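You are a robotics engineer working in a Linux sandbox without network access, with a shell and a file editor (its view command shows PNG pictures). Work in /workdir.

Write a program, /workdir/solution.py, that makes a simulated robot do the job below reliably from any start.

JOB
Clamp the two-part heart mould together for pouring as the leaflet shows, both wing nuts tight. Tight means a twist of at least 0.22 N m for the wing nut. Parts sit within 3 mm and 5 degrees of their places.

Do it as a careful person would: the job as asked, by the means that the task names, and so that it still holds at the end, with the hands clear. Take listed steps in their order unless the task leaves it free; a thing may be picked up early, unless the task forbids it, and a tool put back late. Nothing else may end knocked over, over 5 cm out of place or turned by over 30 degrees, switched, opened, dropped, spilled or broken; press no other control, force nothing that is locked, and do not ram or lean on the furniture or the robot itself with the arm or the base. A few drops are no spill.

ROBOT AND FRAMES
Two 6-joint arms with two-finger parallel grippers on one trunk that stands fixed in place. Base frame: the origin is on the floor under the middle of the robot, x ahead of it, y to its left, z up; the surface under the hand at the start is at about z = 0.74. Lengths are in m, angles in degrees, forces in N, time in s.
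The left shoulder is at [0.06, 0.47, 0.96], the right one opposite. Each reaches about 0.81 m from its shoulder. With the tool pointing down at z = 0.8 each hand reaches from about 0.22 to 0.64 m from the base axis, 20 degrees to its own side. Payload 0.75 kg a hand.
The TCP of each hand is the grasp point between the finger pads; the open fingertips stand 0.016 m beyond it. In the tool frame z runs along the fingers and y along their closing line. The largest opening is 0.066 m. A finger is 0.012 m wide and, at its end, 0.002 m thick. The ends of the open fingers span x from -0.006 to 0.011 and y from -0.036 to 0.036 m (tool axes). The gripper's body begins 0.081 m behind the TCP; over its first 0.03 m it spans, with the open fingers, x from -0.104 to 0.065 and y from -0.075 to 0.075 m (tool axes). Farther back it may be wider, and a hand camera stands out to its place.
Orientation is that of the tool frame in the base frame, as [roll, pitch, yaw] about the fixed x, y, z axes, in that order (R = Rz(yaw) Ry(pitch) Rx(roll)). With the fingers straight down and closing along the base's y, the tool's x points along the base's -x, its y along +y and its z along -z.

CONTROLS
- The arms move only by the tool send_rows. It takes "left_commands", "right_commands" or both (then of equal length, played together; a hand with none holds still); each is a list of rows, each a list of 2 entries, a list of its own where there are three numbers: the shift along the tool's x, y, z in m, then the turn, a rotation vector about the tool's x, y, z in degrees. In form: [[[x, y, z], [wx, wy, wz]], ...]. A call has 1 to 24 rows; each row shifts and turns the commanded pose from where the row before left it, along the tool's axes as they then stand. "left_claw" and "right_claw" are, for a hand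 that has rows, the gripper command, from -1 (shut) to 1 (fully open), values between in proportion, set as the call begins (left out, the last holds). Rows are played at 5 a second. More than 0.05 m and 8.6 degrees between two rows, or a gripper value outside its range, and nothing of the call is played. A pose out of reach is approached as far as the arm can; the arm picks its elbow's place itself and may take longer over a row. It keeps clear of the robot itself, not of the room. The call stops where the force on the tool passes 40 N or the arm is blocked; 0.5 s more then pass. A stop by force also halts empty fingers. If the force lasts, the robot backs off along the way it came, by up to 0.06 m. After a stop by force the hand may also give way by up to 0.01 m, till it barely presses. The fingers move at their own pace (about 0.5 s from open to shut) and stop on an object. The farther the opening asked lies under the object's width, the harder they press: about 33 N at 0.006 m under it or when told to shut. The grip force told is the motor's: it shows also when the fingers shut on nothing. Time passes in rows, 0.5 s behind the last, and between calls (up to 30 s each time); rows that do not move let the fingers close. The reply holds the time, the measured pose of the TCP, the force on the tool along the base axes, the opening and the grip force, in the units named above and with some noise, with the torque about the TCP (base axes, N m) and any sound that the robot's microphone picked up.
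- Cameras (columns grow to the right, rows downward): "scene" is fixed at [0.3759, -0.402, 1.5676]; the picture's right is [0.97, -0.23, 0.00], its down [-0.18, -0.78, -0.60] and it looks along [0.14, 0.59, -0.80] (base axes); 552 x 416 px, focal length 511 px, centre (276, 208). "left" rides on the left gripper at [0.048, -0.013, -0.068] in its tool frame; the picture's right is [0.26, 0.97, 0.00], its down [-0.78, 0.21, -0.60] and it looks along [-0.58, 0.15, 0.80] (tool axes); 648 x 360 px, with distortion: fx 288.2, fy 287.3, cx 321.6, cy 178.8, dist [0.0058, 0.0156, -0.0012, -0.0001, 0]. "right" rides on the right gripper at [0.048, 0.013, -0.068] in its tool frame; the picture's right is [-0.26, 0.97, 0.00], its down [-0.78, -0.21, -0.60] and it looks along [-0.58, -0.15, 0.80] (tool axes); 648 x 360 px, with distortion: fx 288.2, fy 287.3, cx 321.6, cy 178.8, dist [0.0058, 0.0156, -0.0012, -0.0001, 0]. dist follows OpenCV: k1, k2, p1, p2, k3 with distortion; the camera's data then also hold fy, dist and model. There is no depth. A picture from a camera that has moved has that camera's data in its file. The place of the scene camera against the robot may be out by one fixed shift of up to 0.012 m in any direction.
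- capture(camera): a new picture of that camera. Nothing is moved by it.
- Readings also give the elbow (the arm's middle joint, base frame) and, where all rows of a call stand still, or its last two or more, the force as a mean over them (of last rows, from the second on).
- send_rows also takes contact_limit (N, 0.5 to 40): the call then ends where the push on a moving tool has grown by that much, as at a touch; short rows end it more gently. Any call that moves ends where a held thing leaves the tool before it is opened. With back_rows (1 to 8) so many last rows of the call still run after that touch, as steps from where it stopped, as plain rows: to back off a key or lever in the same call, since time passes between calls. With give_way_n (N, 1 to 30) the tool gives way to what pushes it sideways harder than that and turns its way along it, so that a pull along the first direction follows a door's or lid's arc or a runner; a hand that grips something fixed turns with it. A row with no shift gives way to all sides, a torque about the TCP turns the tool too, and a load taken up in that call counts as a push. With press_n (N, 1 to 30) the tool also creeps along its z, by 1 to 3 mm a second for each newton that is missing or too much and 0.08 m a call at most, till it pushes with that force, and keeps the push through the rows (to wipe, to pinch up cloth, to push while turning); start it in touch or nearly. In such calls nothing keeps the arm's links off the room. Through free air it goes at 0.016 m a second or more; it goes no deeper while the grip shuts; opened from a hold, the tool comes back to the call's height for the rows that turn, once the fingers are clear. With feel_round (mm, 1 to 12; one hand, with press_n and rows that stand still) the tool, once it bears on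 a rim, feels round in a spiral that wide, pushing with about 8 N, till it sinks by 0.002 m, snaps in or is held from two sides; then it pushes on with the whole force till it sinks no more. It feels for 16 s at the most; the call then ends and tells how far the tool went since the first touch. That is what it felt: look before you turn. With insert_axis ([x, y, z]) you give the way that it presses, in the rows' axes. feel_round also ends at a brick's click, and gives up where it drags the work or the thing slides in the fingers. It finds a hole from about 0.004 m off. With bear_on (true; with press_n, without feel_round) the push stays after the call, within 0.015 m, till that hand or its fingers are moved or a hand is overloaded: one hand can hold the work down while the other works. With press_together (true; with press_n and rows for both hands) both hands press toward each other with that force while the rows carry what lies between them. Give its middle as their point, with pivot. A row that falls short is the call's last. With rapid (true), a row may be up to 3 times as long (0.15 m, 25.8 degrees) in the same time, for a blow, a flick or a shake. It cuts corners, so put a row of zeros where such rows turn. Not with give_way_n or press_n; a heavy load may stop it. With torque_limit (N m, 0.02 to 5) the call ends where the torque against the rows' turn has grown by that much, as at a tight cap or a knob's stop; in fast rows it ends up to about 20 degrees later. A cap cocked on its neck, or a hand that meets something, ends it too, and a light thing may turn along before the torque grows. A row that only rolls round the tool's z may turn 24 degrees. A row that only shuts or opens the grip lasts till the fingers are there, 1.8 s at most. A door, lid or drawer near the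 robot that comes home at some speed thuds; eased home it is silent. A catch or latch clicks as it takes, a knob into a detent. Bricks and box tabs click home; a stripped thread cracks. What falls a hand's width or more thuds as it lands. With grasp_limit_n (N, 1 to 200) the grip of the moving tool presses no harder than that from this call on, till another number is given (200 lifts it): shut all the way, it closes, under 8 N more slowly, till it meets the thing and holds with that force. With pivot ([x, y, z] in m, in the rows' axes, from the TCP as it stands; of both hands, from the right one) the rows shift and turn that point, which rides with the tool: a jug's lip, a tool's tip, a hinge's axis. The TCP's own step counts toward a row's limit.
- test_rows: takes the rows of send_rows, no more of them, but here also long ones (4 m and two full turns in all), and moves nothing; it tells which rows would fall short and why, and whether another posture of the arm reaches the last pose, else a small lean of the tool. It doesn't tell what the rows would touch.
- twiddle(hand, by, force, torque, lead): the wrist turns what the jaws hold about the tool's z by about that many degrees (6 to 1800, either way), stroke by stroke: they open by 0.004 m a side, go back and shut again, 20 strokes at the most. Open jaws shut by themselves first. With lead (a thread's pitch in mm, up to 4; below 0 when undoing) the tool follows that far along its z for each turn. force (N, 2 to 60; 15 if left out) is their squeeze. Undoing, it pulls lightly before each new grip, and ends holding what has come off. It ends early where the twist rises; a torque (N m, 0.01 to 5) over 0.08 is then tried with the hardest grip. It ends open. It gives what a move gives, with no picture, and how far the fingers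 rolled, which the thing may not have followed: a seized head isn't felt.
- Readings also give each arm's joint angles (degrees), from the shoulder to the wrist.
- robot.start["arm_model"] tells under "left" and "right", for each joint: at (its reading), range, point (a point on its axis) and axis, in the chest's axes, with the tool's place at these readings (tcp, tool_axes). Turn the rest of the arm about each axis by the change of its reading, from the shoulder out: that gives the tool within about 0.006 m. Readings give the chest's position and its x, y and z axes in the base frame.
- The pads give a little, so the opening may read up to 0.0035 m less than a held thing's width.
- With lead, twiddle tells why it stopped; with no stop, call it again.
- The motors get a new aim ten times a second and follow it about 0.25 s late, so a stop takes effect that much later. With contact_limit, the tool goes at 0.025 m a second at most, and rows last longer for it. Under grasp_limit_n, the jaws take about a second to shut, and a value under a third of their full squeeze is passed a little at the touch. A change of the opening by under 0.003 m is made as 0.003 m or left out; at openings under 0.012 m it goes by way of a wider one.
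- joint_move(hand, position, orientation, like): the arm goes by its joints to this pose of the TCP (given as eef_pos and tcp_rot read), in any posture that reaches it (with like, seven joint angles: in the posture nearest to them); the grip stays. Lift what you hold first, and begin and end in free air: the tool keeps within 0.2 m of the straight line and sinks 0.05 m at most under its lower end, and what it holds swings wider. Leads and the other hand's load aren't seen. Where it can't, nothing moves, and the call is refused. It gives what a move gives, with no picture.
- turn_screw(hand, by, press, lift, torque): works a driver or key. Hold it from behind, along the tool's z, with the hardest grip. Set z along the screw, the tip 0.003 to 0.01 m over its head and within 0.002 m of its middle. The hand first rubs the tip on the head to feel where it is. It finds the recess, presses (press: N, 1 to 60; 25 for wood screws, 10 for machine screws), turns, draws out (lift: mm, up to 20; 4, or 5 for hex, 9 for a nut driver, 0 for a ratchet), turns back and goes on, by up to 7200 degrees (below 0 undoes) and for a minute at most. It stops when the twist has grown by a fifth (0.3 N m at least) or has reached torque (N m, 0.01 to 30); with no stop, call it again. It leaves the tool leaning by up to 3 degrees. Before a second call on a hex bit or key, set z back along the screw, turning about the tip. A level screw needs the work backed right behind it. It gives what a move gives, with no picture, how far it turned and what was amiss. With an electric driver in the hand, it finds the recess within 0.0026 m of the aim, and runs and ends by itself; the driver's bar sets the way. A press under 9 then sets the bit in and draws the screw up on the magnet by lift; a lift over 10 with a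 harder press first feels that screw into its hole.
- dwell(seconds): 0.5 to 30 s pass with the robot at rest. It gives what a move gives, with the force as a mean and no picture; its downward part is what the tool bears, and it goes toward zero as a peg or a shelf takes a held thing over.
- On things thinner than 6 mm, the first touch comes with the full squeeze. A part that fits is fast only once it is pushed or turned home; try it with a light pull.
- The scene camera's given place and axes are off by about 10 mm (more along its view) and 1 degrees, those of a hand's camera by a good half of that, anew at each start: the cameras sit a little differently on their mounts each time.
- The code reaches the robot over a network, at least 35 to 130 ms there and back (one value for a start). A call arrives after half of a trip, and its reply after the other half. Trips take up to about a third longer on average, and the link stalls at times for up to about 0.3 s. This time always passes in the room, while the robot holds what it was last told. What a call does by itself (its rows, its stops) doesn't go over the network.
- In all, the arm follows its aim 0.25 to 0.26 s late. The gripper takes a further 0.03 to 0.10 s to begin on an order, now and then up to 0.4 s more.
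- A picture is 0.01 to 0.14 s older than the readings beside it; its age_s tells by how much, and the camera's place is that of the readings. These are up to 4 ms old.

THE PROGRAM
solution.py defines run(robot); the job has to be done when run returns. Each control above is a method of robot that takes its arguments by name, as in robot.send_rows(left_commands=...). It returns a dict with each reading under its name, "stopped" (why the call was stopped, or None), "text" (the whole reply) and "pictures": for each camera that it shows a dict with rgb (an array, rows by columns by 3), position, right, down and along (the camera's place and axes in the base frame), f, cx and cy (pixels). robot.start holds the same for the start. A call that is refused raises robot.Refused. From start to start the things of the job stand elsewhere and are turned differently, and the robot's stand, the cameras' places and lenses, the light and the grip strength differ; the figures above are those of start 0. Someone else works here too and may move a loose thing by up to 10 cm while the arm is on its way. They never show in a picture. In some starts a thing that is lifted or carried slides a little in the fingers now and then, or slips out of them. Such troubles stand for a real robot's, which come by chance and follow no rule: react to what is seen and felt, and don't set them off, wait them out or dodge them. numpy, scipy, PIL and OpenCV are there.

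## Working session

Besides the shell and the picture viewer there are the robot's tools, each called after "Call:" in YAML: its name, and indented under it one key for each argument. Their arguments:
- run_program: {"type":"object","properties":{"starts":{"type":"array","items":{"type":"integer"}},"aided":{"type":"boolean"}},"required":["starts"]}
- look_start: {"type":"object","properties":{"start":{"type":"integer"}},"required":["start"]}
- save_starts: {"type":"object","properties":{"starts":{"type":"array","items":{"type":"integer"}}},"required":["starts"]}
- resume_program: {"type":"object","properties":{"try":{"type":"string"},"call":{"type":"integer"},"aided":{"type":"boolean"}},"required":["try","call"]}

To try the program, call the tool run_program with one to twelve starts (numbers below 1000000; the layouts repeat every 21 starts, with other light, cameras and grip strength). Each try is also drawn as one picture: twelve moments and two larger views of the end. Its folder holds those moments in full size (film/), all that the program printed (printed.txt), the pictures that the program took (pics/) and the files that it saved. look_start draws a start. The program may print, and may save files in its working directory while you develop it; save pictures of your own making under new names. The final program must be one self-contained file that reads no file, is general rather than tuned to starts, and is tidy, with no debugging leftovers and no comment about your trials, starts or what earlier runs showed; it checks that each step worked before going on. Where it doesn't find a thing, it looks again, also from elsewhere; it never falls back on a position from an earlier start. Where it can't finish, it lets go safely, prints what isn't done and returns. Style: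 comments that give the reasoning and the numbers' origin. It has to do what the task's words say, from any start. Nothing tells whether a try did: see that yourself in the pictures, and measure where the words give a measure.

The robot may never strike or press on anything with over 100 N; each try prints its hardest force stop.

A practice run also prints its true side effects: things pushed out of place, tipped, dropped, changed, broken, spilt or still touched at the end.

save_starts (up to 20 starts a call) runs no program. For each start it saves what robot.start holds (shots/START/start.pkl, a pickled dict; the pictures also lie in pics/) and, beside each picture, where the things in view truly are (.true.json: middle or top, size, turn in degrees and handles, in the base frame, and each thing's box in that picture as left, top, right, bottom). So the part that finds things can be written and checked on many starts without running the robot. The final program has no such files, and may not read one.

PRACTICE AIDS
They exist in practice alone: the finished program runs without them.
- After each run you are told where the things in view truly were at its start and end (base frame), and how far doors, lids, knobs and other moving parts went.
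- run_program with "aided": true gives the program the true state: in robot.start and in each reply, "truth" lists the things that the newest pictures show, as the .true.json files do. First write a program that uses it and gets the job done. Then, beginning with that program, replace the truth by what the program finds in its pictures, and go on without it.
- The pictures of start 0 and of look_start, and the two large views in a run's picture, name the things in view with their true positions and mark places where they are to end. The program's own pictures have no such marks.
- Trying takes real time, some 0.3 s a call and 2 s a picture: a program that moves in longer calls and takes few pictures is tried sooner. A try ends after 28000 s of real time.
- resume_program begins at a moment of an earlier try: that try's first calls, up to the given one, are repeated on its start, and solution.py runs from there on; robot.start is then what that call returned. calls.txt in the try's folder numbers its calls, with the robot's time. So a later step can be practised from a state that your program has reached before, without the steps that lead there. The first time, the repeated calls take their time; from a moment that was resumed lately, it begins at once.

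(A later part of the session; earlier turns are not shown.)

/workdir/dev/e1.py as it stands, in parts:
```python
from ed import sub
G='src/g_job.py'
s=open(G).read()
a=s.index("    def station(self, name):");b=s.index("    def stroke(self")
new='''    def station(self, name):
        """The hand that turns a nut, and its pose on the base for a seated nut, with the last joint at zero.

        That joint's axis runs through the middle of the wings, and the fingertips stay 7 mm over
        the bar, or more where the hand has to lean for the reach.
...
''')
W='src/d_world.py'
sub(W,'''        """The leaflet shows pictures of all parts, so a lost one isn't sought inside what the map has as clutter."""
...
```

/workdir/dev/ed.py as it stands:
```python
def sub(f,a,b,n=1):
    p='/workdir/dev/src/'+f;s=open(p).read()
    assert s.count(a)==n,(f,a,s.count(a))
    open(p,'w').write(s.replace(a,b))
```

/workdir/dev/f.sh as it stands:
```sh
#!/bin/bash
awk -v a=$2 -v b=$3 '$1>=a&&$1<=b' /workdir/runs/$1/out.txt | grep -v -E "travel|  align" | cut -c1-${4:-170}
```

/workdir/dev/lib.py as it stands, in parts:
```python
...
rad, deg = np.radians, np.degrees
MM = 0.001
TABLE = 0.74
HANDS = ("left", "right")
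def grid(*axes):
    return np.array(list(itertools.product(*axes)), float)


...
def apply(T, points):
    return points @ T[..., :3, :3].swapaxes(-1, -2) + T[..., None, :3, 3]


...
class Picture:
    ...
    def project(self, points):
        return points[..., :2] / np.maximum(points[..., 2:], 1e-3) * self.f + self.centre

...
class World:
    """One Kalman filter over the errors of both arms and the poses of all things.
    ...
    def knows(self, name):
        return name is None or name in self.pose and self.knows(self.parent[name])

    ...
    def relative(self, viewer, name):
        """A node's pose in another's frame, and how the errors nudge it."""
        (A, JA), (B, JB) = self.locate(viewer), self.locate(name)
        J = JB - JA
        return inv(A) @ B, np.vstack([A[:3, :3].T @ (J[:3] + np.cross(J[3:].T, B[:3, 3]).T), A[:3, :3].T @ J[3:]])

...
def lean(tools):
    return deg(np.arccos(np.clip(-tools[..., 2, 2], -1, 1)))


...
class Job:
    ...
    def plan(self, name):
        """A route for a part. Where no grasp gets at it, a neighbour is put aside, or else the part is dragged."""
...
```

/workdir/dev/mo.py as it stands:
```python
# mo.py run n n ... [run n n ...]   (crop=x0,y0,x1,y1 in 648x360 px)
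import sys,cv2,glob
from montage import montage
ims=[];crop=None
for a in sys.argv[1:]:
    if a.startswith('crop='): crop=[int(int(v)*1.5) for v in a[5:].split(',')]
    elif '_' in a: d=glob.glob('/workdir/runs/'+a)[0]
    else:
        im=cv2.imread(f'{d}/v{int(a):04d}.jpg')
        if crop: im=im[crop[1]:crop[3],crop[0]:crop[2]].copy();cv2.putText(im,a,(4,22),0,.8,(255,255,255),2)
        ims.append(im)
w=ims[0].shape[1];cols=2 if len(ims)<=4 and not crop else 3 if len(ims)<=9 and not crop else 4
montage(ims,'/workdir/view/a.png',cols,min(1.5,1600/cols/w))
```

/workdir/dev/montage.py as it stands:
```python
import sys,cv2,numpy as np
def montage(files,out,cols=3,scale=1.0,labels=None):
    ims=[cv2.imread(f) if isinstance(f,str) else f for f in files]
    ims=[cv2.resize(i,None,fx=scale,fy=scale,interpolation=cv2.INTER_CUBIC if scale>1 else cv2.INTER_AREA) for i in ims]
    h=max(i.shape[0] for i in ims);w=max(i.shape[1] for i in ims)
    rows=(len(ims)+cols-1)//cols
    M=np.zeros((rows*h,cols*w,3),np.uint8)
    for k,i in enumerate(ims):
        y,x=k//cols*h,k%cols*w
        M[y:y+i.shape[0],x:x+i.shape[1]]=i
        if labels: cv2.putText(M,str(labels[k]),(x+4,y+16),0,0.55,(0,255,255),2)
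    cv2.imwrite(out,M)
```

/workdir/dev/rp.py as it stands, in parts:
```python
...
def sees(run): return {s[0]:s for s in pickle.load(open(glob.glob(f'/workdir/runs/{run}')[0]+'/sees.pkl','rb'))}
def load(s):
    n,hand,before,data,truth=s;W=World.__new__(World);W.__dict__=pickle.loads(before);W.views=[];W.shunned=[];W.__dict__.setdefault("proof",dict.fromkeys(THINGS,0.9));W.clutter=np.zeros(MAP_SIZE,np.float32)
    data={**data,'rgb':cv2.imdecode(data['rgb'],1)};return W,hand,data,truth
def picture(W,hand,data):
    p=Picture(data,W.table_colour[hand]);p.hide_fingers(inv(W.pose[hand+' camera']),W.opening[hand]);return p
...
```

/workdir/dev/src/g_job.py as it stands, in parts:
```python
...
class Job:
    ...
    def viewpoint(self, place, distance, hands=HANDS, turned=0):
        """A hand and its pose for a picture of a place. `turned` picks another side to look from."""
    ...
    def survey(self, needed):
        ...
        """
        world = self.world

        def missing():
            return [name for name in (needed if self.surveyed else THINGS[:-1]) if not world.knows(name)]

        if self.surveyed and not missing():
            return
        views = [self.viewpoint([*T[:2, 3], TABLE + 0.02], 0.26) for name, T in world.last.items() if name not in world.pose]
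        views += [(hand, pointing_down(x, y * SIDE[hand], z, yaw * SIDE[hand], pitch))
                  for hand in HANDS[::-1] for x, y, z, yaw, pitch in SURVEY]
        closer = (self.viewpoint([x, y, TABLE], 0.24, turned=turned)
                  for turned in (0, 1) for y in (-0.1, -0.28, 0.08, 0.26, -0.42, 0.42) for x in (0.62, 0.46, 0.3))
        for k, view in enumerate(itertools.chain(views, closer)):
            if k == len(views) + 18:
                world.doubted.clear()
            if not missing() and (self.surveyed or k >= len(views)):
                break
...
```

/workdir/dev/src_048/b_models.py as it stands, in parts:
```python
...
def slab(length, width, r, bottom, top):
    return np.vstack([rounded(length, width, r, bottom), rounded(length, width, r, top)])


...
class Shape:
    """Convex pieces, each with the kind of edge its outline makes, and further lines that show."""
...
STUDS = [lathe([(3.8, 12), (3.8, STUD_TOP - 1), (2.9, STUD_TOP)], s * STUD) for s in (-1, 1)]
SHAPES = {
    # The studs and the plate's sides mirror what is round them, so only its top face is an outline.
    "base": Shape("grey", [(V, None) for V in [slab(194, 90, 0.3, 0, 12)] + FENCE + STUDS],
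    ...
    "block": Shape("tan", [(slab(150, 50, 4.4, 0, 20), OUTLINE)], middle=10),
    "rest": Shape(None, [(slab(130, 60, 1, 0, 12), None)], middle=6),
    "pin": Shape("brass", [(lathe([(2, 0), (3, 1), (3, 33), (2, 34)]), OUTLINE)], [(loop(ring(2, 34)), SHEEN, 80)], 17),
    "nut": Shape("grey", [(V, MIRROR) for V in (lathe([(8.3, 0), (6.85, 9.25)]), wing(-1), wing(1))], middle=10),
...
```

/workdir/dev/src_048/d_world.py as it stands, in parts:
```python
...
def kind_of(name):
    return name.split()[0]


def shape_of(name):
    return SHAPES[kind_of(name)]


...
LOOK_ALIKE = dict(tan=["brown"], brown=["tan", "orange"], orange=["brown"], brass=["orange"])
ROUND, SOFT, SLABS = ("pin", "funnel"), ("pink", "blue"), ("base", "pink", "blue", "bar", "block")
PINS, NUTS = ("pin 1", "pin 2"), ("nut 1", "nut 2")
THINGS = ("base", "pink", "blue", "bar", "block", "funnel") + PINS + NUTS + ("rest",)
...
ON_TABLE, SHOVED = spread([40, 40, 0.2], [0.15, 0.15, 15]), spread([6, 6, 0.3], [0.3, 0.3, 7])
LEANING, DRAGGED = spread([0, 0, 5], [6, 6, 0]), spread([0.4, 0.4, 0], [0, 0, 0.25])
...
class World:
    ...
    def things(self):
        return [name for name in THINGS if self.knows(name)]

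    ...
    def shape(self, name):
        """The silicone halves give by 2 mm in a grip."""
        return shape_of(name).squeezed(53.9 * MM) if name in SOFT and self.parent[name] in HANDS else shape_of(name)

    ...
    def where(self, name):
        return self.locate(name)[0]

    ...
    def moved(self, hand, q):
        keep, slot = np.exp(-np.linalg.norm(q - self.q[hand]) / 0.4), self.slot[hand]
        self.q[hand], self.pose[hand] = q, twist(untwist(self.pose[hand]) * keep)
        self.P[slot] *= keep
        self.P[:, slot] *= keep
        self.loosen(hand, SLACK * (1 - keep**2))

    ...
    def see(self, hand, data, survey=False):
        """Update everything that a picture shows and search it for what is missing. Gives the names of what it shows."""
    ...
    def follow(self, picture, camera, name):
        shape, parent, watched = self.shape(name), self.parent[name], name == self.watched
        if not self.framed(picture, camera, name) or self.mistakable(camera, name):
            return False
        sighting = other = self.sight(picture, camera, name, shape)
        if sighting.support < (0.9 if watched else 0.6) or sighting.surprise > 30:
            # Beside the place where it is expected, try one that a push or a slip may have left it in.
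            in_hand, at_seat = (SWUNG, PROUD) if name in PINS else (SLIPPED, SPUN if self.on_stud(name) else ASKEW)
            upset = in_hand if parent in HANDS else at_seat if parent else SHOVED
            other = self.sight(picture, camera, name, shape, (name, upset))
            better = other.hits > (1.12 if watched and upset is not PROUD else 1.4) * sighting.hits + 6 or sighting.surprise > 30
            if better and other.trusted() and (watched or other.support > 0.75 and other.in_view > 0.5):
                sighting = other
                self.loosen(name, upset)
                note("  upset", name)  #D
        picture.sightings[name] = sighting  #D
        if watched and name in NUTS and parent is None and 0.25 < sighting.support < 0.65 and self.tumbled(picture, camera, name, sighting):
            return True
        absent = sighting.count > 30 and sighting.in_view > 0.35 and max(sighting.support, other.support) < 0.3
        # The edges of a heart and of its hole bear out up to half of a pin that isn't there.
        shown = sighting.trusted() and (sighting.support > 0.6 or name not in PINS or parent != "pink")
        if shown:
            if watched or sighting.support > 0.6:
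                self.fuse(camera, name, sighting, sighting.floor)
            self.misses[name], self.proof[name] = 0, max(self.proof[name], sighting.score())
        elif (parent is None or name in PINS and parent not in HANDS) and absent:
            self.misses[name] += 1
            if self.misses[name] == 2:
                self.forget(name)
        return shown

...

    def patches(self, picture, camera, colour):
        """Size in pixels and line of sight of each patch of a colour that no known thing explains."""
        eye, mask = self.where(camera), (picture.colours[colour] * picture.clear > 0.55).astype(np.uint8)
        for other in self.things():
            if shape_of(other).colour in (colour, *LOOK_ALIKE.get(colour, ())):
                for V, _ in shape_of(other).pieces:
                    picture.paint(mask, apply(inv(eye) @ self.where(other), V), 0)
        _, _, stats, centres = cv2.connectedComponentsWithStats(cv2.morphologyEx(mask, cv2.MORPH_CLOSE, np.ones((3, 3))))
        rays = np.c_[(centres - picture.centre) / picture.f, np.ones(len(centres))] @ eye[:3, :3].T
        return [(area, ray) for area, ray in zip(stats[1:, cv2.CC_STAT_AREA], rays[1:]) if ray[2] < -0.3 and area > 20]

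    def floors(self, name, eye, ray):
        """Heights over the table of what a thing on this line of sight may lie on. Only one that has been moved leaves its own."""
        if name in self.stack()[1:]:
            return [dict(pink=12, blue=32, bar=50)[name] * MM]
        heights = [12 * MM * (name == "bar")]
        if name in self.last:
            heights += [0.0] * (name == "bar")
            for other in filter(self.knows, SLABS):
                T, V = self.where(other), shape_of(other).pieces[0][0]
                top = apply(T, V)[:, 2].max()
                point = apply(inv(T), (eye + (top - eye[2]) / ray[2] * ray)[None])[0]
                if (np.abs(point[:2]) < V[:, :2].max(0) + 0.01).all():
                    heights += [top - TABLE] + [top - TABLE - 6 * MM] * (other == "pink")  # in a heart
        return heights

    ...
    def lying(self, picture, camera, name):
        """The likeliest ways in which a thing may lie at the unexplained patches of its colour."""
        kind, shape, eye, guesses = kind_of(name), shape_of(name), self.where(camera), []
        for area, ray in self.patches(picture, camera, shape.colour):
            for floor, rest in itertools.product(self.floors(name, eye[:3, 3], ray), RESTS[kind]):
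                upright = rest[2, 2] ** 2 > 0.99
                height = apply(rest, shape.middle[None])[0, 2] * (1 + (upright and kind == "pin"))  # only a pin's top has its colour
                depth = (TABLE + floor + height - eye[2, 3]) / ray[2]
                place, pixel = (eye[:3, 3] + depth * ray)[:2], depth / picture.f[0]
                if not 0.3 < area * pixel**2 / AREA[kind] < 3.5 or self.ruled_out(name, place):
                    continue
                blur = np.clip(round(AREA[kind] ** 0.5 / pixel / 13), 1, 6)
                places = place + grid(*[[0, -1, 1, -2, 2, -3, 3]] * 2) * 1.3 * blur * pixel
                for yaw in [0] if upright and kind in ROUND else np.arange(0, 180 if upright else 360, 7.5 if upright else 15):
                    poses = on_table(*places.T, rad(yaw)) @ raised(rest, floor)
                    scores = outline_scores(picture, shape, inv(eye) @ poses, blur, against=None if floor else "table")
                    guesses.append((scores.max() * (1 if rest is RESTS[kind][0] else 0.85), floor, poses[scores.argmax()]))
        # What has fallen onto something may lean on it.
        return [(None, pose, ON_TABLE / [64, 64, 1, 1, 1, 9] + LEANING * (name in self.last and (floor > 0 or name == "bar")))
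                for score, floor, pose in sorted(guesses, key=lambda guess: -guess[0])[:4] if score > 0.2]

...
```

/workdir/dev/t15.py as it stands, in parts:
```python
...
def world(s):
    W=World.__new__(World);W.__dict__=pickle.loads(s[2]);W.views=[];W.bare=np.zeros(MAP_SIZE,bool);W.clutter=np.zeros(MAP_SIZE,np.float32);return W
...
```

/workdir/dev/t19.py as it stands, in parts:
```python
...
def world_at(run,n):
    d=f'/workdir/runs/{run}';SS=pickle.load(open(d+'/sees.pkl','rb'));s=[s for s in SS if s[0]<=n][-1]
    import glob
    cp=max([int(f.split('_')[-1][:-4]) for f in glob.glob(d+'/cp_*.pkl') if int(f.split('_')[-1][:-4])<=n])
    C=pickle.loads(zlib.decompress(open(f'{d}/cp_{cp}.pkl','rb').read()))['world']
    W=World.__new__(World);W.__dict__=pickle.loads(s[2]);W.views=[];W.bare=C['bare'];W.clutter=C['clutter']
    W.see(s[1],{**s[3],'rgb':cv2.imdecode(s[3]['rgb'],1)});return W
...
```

```bash
cd /workdir/dev; ./f.sh 049_start248 237 372 150 | grep -E "DROP|found|route|TROUBLE|drag|width|see" | cut -c1-150 | head -34; ./f.sh 049_start248 440 520 150 | grep -E "found|route|TROUBLE|width" | head; python mo.py 049_start248 245 262 266 283
```

```text
 237 TROUBLE blue slipped out
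 246   see r pink:0.92/192[ 5.5  1.1  0.3 -0.1  0. ] bar!:0.06/68
 249   see r base:0.77/44 pink!:0.39/49 bar!:0.19/136
 252   see r base:0.96/135 pink:0.71/89[ 5.6  1.1  0.3 -0.1  0. ] bar!:0.22/109 funnel:0.98/42 pin 1:0.81/23 pin 2:0.92/22 nut 1:0.97/46 nut 2!:0.96/1
 255   see r base:0.94/101 pink:0.94/51[ 5.6  1.1  0.2 -0.1  0. ] bar!:0.17/187 block:0.98/70 funnel:0.97/139 pin 1:0.87/26 nut 2:0.96/56
 258   see r base:0.96/169 pink:0.89/138[ 5.6  1.1  0.3 -0.1  0. ] bar!:0.06/85 block:0.88/131 funnel:0.96/115 pin 2:0.89/32 nut 2:0.94/41
 263   found blue 0.57 [0.63 0.04 0.74]
 263   see l base:0.92/171 pink:0.73/85[ 5.6  1.1  0.3 -0.1  0. ] bar!:0.23/69 pin 1:0.76/21 pin 2:0.79/21 nut 2!:0.74/12 blue:0.61/114[ 18.2  -7.8  -
 263 route blue left 15.5 True [-38.   1.  22.] 44.0
 266   see l blue!:0.03/168 bar!:0.04/112
 266 TROUBLE blue does not show
 272   see l pink!:0.36/45 blue!:0.04/187 bar!:0.20/157
 275   see l blue:0.59/195[  6.3   2.7  -9.   -0.4 -18.9] bar!:0.23/184
 279   see r pink:0.88/194[ 5.5  1.1  0.3 -0.1  0. ] blue:0.46/153[  6.9   3.2  -9.   -0.4 -18.9] bar!:0.16/51
 279 route blue left 14.2 True [41. -1. 18.] 36.0
 283   see l pink:0.70/25[ 5.5  1.2  0.2 -0.1  0. ] blue!:0.35/103
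 283 TROUBLE blue does not show
 289   see l pink:0.62/56[ 5.5  1.2  0.2 -0.1  0. ] blue:0.46/213[  6.3   0.1  -8.3  -0.4 -18.7] bar!:0.30/142
 293   see r pink:0.88/196[ 5.5  1.3  0.3 -0.1  0. ] blue:0.52/151[  8.8   3.9  -8.7  -0.6 -18.4] bar!:0.24/52
 293 route blue left 14.6 True [-35.   2.  22.] 36.0
 297   see l blue!:0.35/167 bar!:0.06/69
 297 TROUBLE blue does not show
 304   see r pink:0.92/197[ 5.5  1.3  0.3 -0.1  0.1] bar!:0.09/70
 308   found blue 0.65 [0.62 0.05 0.74]
 308   see l base:0.59/90 pink:0.90/81[ 5.5  1.3  0.3 -0.1  0.1] bar!:0.31/220 block!:0.21/29 funnel:0.90/108 pin 1:0.93/36 nut 2:0.74/38 blue:0.69/19
 308 route blue left 15.5 True [25. -4. 18.] 36.0
 311   see l pink:0.87/19[ 5.5  1.3  0.3 -0.1  0.1] blue:0.53/129[  7.3   3.   -8.9  -0.2 -19. ]
 314   see l blue!:0.45/117
 314 TROUBLE blue does not show
 320   see l pink!:0.32/57 blue:0.62/216[  6.1   0.3  -8.1  -0.2 -18.9] bar!:0.31/143
 324   see r pink:0.87/197[ 5.5  1.4  0.3 -0.2  0.1] blue:0.52/147[  8.8   4.   -8.5  -0.3 -18.6] bar!:0.22/51
 324 route blue left 16.8 True [-20.   4.  23.] 36.0
 328   see l blue!:0.12/173 bar!:0.07/72
 328 TROUBLE blue does not show
 451   found bar 0.72 [ 0.66 -0.06  0.75]
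 451 route bar right 29.3 True [-75.   7.  15.] 45.0
 462 width 0.0
 466 TROUBLE missed bar
 475   found bar 0.78 [ 0.69 -0.03  0.75]
 478 route bar right 19.1 True [-79.   3.  21.] 44.0
 491 width 0.0
 495 TROUBLE missed bar
 507 TROUBLE bar is not where it was
 517   found bar 0.79 [ 0.69 -0.03  0.75][ WARN:0@0.013] global loadsave.cpp:275 findDecoder imread_('/workdir/runs/049_start248/v0245.jpg'): can't open/read file: check file path/integrity
[ WARN:0@0.013] global loadsave.cpp:275 findDecoder imread_('/workdir/runs/049_start248/v0262.jpg'): can't open/read file: check file path/integrity
Traceback (most recent call last):
  File "/workdir/dev/mo.py", line 12, in <module>
    w=ims[0].shape[1];cols=2 if len(ims)<=4 and not crop else 3 if len(ims)<=9 and not crop else 4
      ^^^^^^^^^^^^
AttributeError: 'NoneType' object has no attribute 'shape'
```

```bash
cd /workdir/dev; export OMP_NUM_THREADS=1; cat > t43.py <<'EOF'
from t19 import *
from montage import montage
ims=[]
import glob
cands=[]
for run in ('049_start249','049_start245','049_start246'):
    SS=pickle.load(open(f'/workdir/runs/{run}/sees.pkl','rb'))
    for s in SS:
        W=World.__new__(World);W.__dict__=pickle.loads(s[2])
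        if W.knows('rest') and W.parent.get('bar')=='base':
            T=W.relative(s[1]+' camera','rest')[0]; p=T[:3,3]
            if p[2]>0 and abs(p[0]/p[2])<0.6 and -0.45<p[1]/p[2]<0.1 and p[2]<0.25: cands.append((p[2]+0.1*abs(T[2,2]),run,s[0]))
cands.sort(); print(cands[:8])
for _,run,n in cands[:1]+[c for c in cands if c[1]!=cands[0][1]][:1]:
    W=world_at(run,n); pic=W.picture; SS=pickle.load(open(f'/workdir/runs/{run}/sees.pkl','rb')); h=[s for s in SS if s[0]==n][0][1]
    T=W.relative(h+' camera','rest')[0]; sc=5
    im=cv2.resize(np.clip(pic.rgb[...,::-1],0,255).astype(np.uint8),None,fx=sc,fy=sc,interpolation=cv2.INTER_CUBIC)
    def box(x0,x1,y,z0,z1,col):
        for z in (z0,z1):
            u=(pic.project(apply(T,np.array([[x0,-y,z],[x1,-y,z],[x1,y,z],[x0,y,z]])*MM))+.5)*sc
            cv2.polylines(im,[u.astype(np.int32)],True,col,1,cv2.LINE_AA)
    box(-65,65,30,0,3,(0,0,255)); box(45,55,30,3,12,(255,0,0)); box(-55,-45,30,3,12,(255,0,0))
    c=((pic.project(T[:3,3][None])[0])*sc).astype(int); im=cv2.copyMakeBorder(im,500,500,500,500,0); ims.append(im[c[1]:c[1]+1000,c[0]:c[0]+1000])
montage(ims,'/workdir/view/a.png',2,0.8)
EOF
python t43.py
```

```text
[(np.float64(0.27699322499064966), '049_start245', 738), (np.float64(0.2950975737114798), '049_start245', 409), (np.float64(0.3011315477508137), '049_start245', 399), (np.float64(0.33715390049579286), '049_start249', 559), (np.float64(0.3371717859507676), '049_start249', 826), (np.float64(0.3375118773150122), '049_start249', 1213), (np.float64(0.3376360441685345), '049_start249', 697), (np.float64(0.33770712505544076), '049_start249', 1084)]
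```

View /workdir/view/a.png

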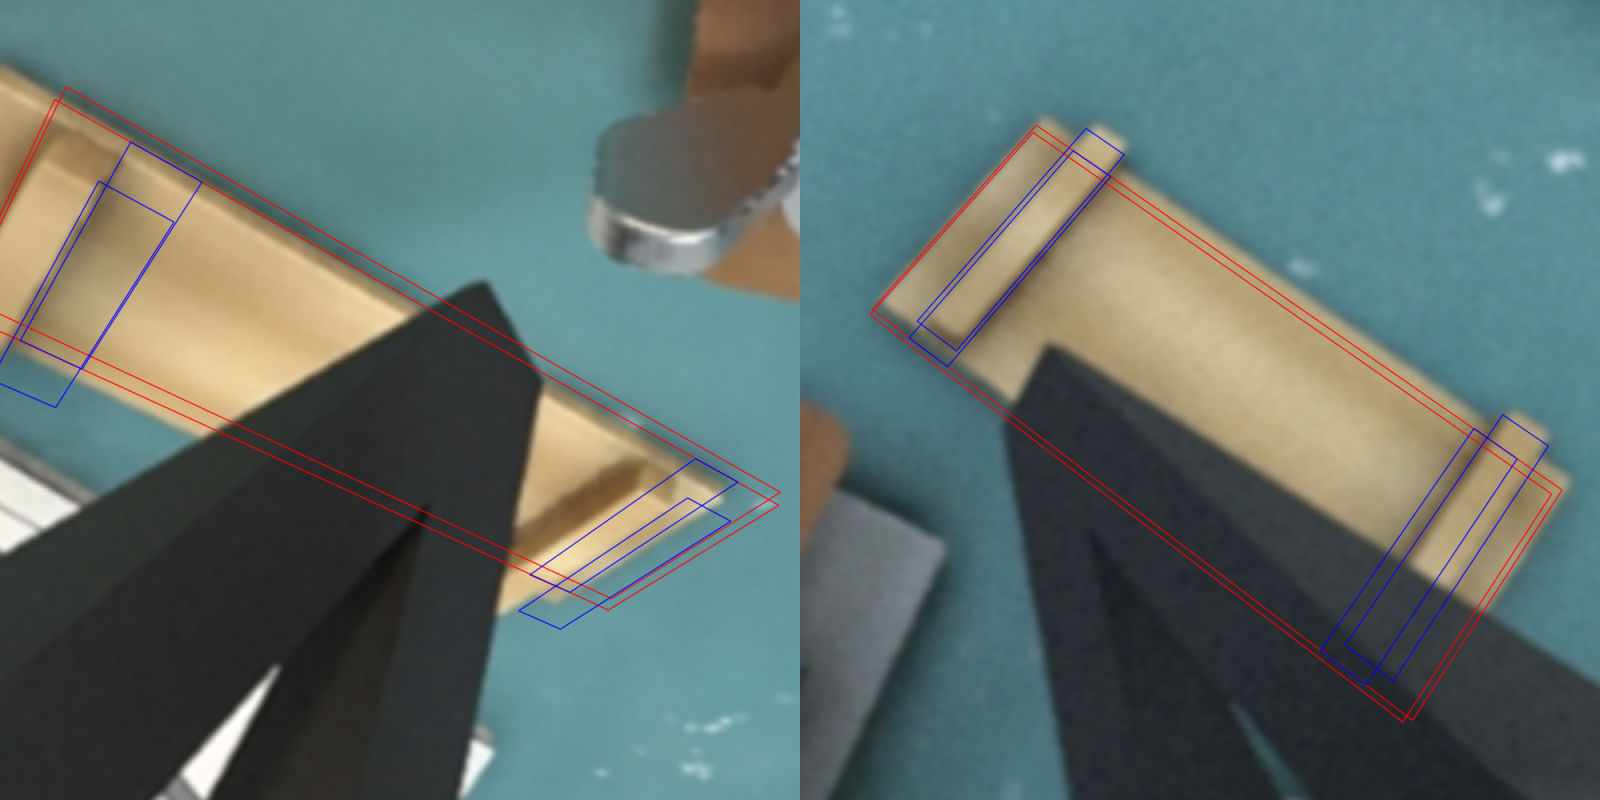

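```bash
cd /workdir/dev; export OMP_NUM_THREADS=1; cp -r src src_049; cat > /tmp/e.py <<'EOF'
from ed import sub
sub('b_models.py','''    "rest": Shape(None, [(slab(130, 60, 1, 0, 12), None)], middle=6),
''','''    "rest": Shape(None, [(V, None) for V in [slab(130, 60, 1, 0, 2.5)] + RAILS], middle=6),  # the bar starts out on it
''')
sub('b_models.py','''SHAPES = {
''','''RAILS = [grid([44 * s, 56 * s], [-30, 30], [2.5, 12]) for s in (-1, 1)]
SHAPES = {
''')
sub('d_world.py','''filter(self.knows, SLABS):''','''filter(self.knows, (*SLABS, "rest")):''')
sub('d_world.py','''            upset = in_hand if parent in HANDS else at_seat if parent else SHOVED
''','''            fallen = name in SLABS[1:] and name in self.last and sighting.support < 0.7
            upset = in_hand if parent in HANDS else at_seat if parent else SHOVED + LEANING * fallen
''')
sub('d_world.py','''        elif (parent is None or name in PINS and parent not in HANDS) and absent:
''','''        elif absent and (parent is None or name in PINS and parent not in HANDS and all(map(self.knows, SLABS))):  # a lost one may hide it
''')
sub('d_world.py','''    def patches(self, picture, camera, colour):
        """Size in pixels and line of sight of each patch of a colour that no known thing explains."""
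        eye, mask = self.where(camera), (picture.colours[colour] * picture.clear > 0.55).astype(np.uint8)
        for other in self.things():
            if shape_of(other).colour in (colour, *LOOK_ALIKE.get(colour, ())):
''','''    def patches(self, picture, camera, name):
        """Size in pixels and line of sight of each patch of a thing's colour that no known thing explains."""
        eye, colour = self.where(camera), shape_of(name).colour
        mask = (picture.colours[colour] * picture.clear > 0.55).astype(np.uint8)
        alike = LOOK_ALIKE.get(colour, []) * (name != "funnel" or name not in self.last)  # a funnel may have fallen onto the bar
        for other in self.things():
            if shape_of(other).colour in (colour, *alike):
''')
sub('d_world.py','''self.patches(picture, camera, shape.colour)''','''self.patches(picture, camera, name)''')
EOF
PYTHONPATH=. python /tmp/e.py; ./mk.py extra=x_drop.py tr=16 n=1300
cat > t44.py <<'EOF'
# replay pictures: t44.py run n0 n1 name [plan]
from t19 import *
NAME = {'clamp base': 'base', 'pink mould half': 'pink', 'blue mould half': 'blue', 'clamp bar': 'bar', 'pouring funnel': 'funnel', 'wing nut': 'nut', 'core pin': 'pin'}
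CEN = dict(base=34.5, pink=10, blue=9, bar=4, block=10, funnel=25, nut=10.5, pin=17)
run,n0,n1,name=sys.argv[1],int(sys.argv[2]),int(sys.argv[3]),sys.argv[4]
SS=[s for s in pickle.load(open(f'/workdir/runs/{run}/sees.pkl','rb')) if n0<=s[0]<=n1]
W=None
for s in SS:
    t0=time.time()
    if W is None: W=world_at(run,s[0])
    else:
        B=pickle.loads(s[2])
        for h in HANDS: W.moved(h,B['q'][h])
        W.opening,W.watched=B['opening'],B['watched']
        W.see(s[1],{**s[3],'rgb':cv2.imdecode(s[3]['rgb'],1)})
    out=''
    if W.knows(name):
        T=W.where(name);k=kind_of(name);c=apply(T,np.array([[0,0,CEN[k]*MM]]))[0];C=[t for t in s[4] if NAME.get(t['name'])==k]
        out=f'{c.round(3)} tilt {deg(np.arccos(min(T[2,2],1))):.0f}'
        if C: t=min(C,key=lambda t:np.linalg.norm(c-t['centre'])); out+=f" err {((c-t['centre'])*1e3).round(1)} true tilt {t['tilt']}"
    S=W.picture.sightings.get(name)
    print(s[0],out,S and (round(S.support,2),S.count),[m for m in THINGS if not W.knows(m)],round(time.time()-t0,1))
if len(sys.argv)>5:
    job=Job.__new__(Job);job.world=W;R=job.plan(name);print('route',R.name,R.hand,R.cost,R.rough,R.pull,lean(R.grasp))
EOF
(python t44.py 049_start242 837 846 funnel p; python t44.py 049_start249 439 446 "nut 1" p; python t44.py 049_start249 562 571 "nut 1" p) > /tmp/a.txt 2>&1 &
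python t44.py 049_start248 263 330 blue p; python t44.py 049_start252 274 284 blue p;  python t44.py 049_start244 259 295 blue p; wait; cat /tmp/a.txt
```

```text
263 [0.63 0.04 0.75] tilt 0 err [18.2 -7.8 -9. ] true tilt 19 (np.float64(0.61), 114) [] 0.3
266 [0.62 0.05 0.76] tilt 18 err [ 7.6  0.8 -0.6] true tilt 19 (np.float64(0.86), 195) [] 0.1
272 [0.62 0.05 0.76] tilt 19 err [ 6.8  1.1 -0.1] true tilt 19 (np.float64(0.99), 205) [] 0.2
275 [0.62 0.05 0.76] tilt 19 err [6.6 1.2 0.1] true tilt 19 (np.float64(0.98), 198) [] 0.1
279 [0.62 0.05 0.76] tilt 19 err [6.6 1.2 0.1] true tilt 19 (np.float64(0.99), 138) [] 0.2
283 [0.62 0.05 0.76] tilt 19 err [6.6 1.3 0.2] true tilt 19 (np.float64(0.97), 93) [] 0.1
289 [0.62 0.05 0.76] tilt 19 err [6.6 1.4 0.2] true tilt 19 (np.float64(0.99), 209) [] 0.1
293 [0.62 0.05 0.76] tilt 19 err [6.6 1.4 0.2] true tilt 19 (np.float64(0.99), 139) [] 0.2
297 [0.62 0.05 0.76] tilt 19 err [6.6 1.4 0.2] true tilt 19 (np.float64(0.98), 207) [] 0.1
304 [0.62 0.05 0.76] tilt 19 err [6.6 1.4 0.2] true tilt 19 (np.float64(0.99), 139) [] 0.2
308 [0.62 0.05 0.76] tilt 19 err [6.6 1.5 0.2] true tilt 19 (np.float64(0.99), 220) [] 0.2
311 [0.62 0.05 0.76] tilt 19 err [6.6 1.5 0.2] true tilt 19 (np.float64(0.97), 127) [] 0.1
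314 [0.62 0.05 0.76] tilt 12 err [5.9 1.1 0.5] true tilt 12 (np.float64(0.97), 118) [] 0.1
320 [0.62 0.05 0.76] tilt 13 err [ 6.4  1.  -0.3] true tilt 19 (np.float64(0.84), 215) [] 0.2
324 [0.62 0.05 0.76] tilt 19 err [6.4 1.6 0.4] true tilt 19 (np.float64(0.99), 136) [] 0.2
328 [0.62 0.05 0.76] tilt 19 err [6.4 1.6 0.2] true tilt 19 (np.float64(0.99), 175) [] 0.1
route blue left 7.340854098805743 False None 29.99999999999998
274 [0.55 0.15 0.77] tilt 20 err [ 5.4 -1.1  1. ] true tilt 20 (np.float64(0.96), 220) ['funnel'] 0.4
277 [0.55 0.15 0.77] tilt 20 err [ 5.3 -1.1  1. ] true tilt 20 (np.float64(0.95), 220) ['funnel'] 0.3
281 [0.55 0.15 0.77] tilt 20 err [ 5.3 -1.2  0.9] true tilt 20 (np.float64(0.98), 168) ['funnel'] 0.2
284 [0.55 0.15 0.77] tilt 20 err [ 5.2 -1.3  0.8] true tilt 20 (np.float64(0.98), 175) ['funnel'] 0.2
route blue left 11.791364932286125 True None 44.324076898417026
259  None ['blue'] 0.4
264  None ['blue'] 0.3
268  None ['blue'] 0.3
271  None ['blue'] 0.3
274  None ['blue'] 0.4
278 [0.5  0.07 0.77] tilt 21 err [ 7.2 -0.6 -9.8] true tilt 35 (np.float64(0.67), 139) [] 0.3
281 [0.49 0.08 0.78] tilt 31 err [ 1.3  3.6 -0.8] true tilt 35 (np.float64(0.79), 138) [] 0.2
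284 [0.49 0.08 0.78] tilt 34 err [0.7 4.3 0.8] true tilt 35 (np.float64(0.97), 147) [] 0.2
291 [0.49 0.08 0.78] tilt 35 err [0.8 4.3 0.8] true tilt 35 (np.float64(0.99), 220) [] 0.1
295 [0.49 0.08 0.78] tilt 35 err [0.9 4.2 0.7] true tilt 35 (np.float64(0.97), 220) [] 0.1
route blue right 10.264090525303665 False None 40.00000000000001
837 [ 0.38 -0.05  0.81] tilt 8 err [-2.6 -1.2 -9.3] true tilt 0 (np.float64(0.64), 184) [] 0.5
840 [ 0.39 -0.06  0.82] tilt 6 err [ 1.9 -7.3 -6.3] true tilt 0 (np.float64(0.54), 184) [] 0.2
843 [ 0.39 -0.05  0.82] tilt 3 err [ 2.4 -0.2 -6. ] true tilt 0 (np.float64(0.76), 133) [] 0.2
846 [ 0.39 -0.05  0.82] tilt 3 err [ 2.3 -0.2 -6. ] true tilt 0 (0, 0) [] 0.1
route funnel right 0.014710793108791902 False None 0.0
439  None ['nut 1'] 0.7
442  None ['nut 1'] 0.7
446  None ['nut 1'] 0.7
Traceback (most recent call last):
  File "/workdir/dev/t44.py", line 24, in <module>
    job=Job.__new__(Job);job.world=W;R=job.plan(name);print('route',R.name,R.hand,R.cost,R.rough,R.pull,lean(R.grasp))
                                       ~~~~~~~~^^^^^^
  File "/workdir/dev/lib.py", line 1860, in plan
    route, outline = Route(world, name, self.place_of(name)), apply(world.where(name), bulk(kind_of(name)))
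                     ~~~~~^^^^^^^^^^^^^^^^^^^^^^^^^^^^^^^^^^
  File "/workdir/dev/lib.py", line 1173, in __init__
    taking = self.costs(self.pose())[0] + np.tile(self.grip.costs, 2)
                        ~~~~~~~~~^^
  File "/workdir/dev/lib.py", line 1232, in pose
    T = self.world.where(self.name)
  File "/workdir/dev/lib.py", line 662, in where
    return self.locate(name)[0]
           ~~~~~~~~~~~^^^^^^
  File "/workdir/dev/lib.py", line 647, in locate
    T, J = self.locate(self.parent[name])
                       ~~~~~~~~~~~^^^^^^
KeyError: 'nut 1'
562 [0.5  0.18 0.75] tilt 90 err [-3.8  3.4  1.9] true tilt 90 (np.float64(0.91), 66) [] 0.6
568 [0.5  0.18 0.75] tilt 90 err [-2.7  3.4  0.8] true tilt 90 (np.float64(0.91), 39) [] 0.2
571 [0.5  0.18 0.75] tilt 90 err [-2.1  3.5  0.2] true tilt 90 (np.float64(0.94), 58) [] 0.2
route nut 1 left 9.397340468857132 False None 85.0
```

```bash
cd /workdir/dev; export OMP_NUM_THREADS=1; cat > /tmp/e.py <<'EOF'
from ed import sub
sub('d_world.py','''fallen = name in SLABS[1:] and name in self.last and sighting.support < 0.7''','''fallen = name in (*SLABS[1:], "funnel") and name in self.last and sighting.support < 0.8''')
sub('g_job.py','''        views = [self.viewpoint([*T[:2, 3], TABLE + 0.02], 0.26) for name, T in world.last.items() if name not in world.pose]
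''','''        views = [self.viewpoint([*T[:2, 3], TABLE + 0.02], 0.26, turned=turned)
                 for turned in range(3) for name, T in world.last.items() if name not in world.pose]
''')
EOF
PYTHONPATH=. python /tmp/e.py; ./mk.py extra=x_drop.py tr=16 n=1300; python t44.py 049_start242 837 859 funnel p;  ./f.sh 049_start247 122 260 150 | grep -E "DROP|found|route|TROUBLE|drag|width|see" | sed 's/pink[^ ]*\[[^]]*\]//' | cut -c1-140 | head -32
```

```text
837 [ 0.38 -0.05  0.81] tilt 8 err [-2.6 -1.2 -9.3] true tilt 0 (np.float64(0.64), 184) [] 0.4
840 [ 0.38 -0.06  0.82] tilt 1 err [-1.3 -7.8 -0.9] true tilt 0 (np.float64(0.83), 184) [] 0.2
843 [ 0.38 -0.06  0.82] tilt 0 err [-1.8 -7.6 -0.2] true tilt 0 (np.float64(0.87), 150) [] 0.2
846 [ 0.38 -0.06  0.82] tilt 0 err [-1.8 -7.6 -0.2] true tilt 0 (0, 0) [] 0.1
849 [ 0.38 -0.06  0.82] tilt 0 err [-1.8 -7.5 -0.2] true tilt 0 (np.float64(0.88), 184) [] 0.2
853 [ 0.38 -0.06  0.82] tilt 0 err [-1.9 -7.5 -0. ] true tilt 0 (np.float64(0.76), 87) [] 0.2
856 [ 0.38 -0.06  0.82] tilt 0 err [-1.9 -7.5 -0. ] true tilt 0 (0, 0) [] 0.1
859 [ 0.38 -0.06  0.82] tilt 0 err [-1.9 -7.5 -0. ] true tilt 0 (0, 0) [] 0.1
route funnel right 0.006078305527224909 False None 0.0
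 122 DROP pin 1 0.26 [ 512. -142.  788.]
 125 TROUBLE pin 1 slipped out
 133   found pin 1 0.7 [ 0.52 -0.15  0.76]
 133   see r  pin 1:0.82/55[-8.1 -1.9  6.2  0.  80.3]
 133 route pin 1 right 9.6 False [ 6. -0. 38.] 50.0
 137   see r pink!:0.16/106 pin 1!:0.15/95
 137 TROUBLE pin 1 does not show
 144   see r  pin 1!:0.19/21
 148   see r pink!:0.20/45 pin 1!:0.16/86
 148 TROUBLE pin 1 is not where it was
 154   see r pink!:0.39/215
 157   see r 
 160   see r base:0.74/213  bar:0.83/120 block:0.98/188 pin 2:0.83/37 nut 1:0.96/63 nut 2:0.97/20
 163   found pin 1 0.74 [ 0.49 -0.15  0.76]
 163   see r base:0.95/139  bar:0.66/120 block:0.95/67 funnel:0.96/63 pin 1:0.74/34[-22.5 -14.   19.4   0.    3
 163 route pin 1 right 0.5 False [-1. -0. 40.] 10.0
 167   see r  pin 1:0.74/65[-4.9 -4.4  0.3  0.   0.8]
 167 TROUBLE pin 1 has moved
 174   see r pink!:0.36/215
 177   see r  bar!:0.45/77
 180   found pin 1 0.86 [ 0.51 -0.14  0.76]
 180   see r base:0.74/213  bar:0.90/131 block:0.98/176 pin 2!:0.69/18 nut 1:0.97/64 pin 1:0.86/53[-3.7 -8.8 18
 180 route pin 1 right 0.4 False [-1. -0. 40.] 10.0
 184   see r pin 1!:0.39/76
 184 TROUBLE pin 1 does not show
 191   see r  pin 1:0.85/71[-4.  -8.1 16.   0.   6.4]
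 194   see r pink!:0.39/215
 197   see r  bar!:0.42/73 pin 1:0.46/36[-5.1 -4.   3.   0.   5.1]
 197 route pin 1 right 0.5 False [-1. -0. 40.] 10.0
 201   see r  pin 1:0.58/80[-5.2 -4.5  2.   0.   2. ]
 204   see r  pin 1:0.72/101[-5.3 -4.7  1.3  0.   0.6]
 204 TROUBLE pin 1 has moved
```

```bash
cd /workdir/dev; for f in ../runs/04[679]_start*/out.txt; do awk '/===== lay the bar/{p=1} /===== run the first/{p=0} p' $f | grep -E "route|TROUBLE|destination|DROP|  drag.*" | grep -v "  drag" | sed -E 's/^ *[0-9]+ //; s/route bar /R /; s/destination \[[^]]*\] True/seat/; s/destination \[[^]]*\] False/down/; s/TROUBLE bar /!/; s/; the comm.*//' | tr -s ' ' | cut -c1-48 | tr '\n' '|' | awk -v f=$(basename $(dirname $f)) '/!|TROUBLE/ && !/DROP/{print f, substr($0,1,330)}'; done
```

```text
046_start134 R left 15.5 True [87. 3. 14.] 31.0|!slipped out|R left 15.0 True [88. 2. 16.] 36.0|down|!slipped out|R left 14.6 True [89. 2. 13.] 40.0|down|R right 1.7 False [ 0. 0. 19.] 10.0|seat|
046_start62 R right 16.8 True [-85. 2. 21.] 44.0|down|R left 0.2 False [ 5. 0. 18.] 5.0|!does not show|R left 14.6 True [88. 4. 16.] 40.0|down|!slipped out|R left inf False [-11. 0. 19.] 50.0|!is out of reach|R left inf False [-11. 0. 19.] 50.0|!is out of reach|R left inf False [-11. 0. 19.] 50.0|!is out of reach|R left inf False [-11. 0. 1
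046_start77 R left 12.7 False [52. 0. 16.] 35.0|seat|TROUBLE joint_move was refused: it found no way |seat|TROUBLE joint_move was refused: it found no way |down|R left 1.0 False [-1. 0. 20.] 15.0|seat|
047_start185 R right 12.6 False [-47. 8. 26.] 40.0|R right 22.3 True [86. -7. 10.] 36.0|down|TROUBLE joint_move was refused: it found no way |down|TROUBLE joint_move was refused: it found no way |down|TROUBLE joint_move was refused: it found no way |down|TROUBLE joint_move was refused: it found no way |down|TROUBLE stopped (right hand): the 
047_start188 R right 16.9 True [-85. 2. 21.] 44.0|!slipped out|R right 16.5 True [-85. 0. 21.] 44.0|down|R left 0.2 False [ 5. 0. 18.] 5.0|seat|
049_start248 R right 29.3 True [-75. 7. 15.] 45.0|TROUBLE missed bar|R right 19.1 True [-79. 3. 21.] 44.0|TROUBLE missed bar|!is not where it was|R right 16.0 True [88. 0. 16.] 36.0|down|R right 1.7 False [ 7. 0. 18.] 15.0|seat|
049_start253 R left 12.9 True [85. 2. 13.] 36.0|!slipped out|R left 13.0 False [53. 0. 16.] 40.0|down|!slipped out|R left 0.0 False [ 3. 0. 18.] 0.0|seat|
```

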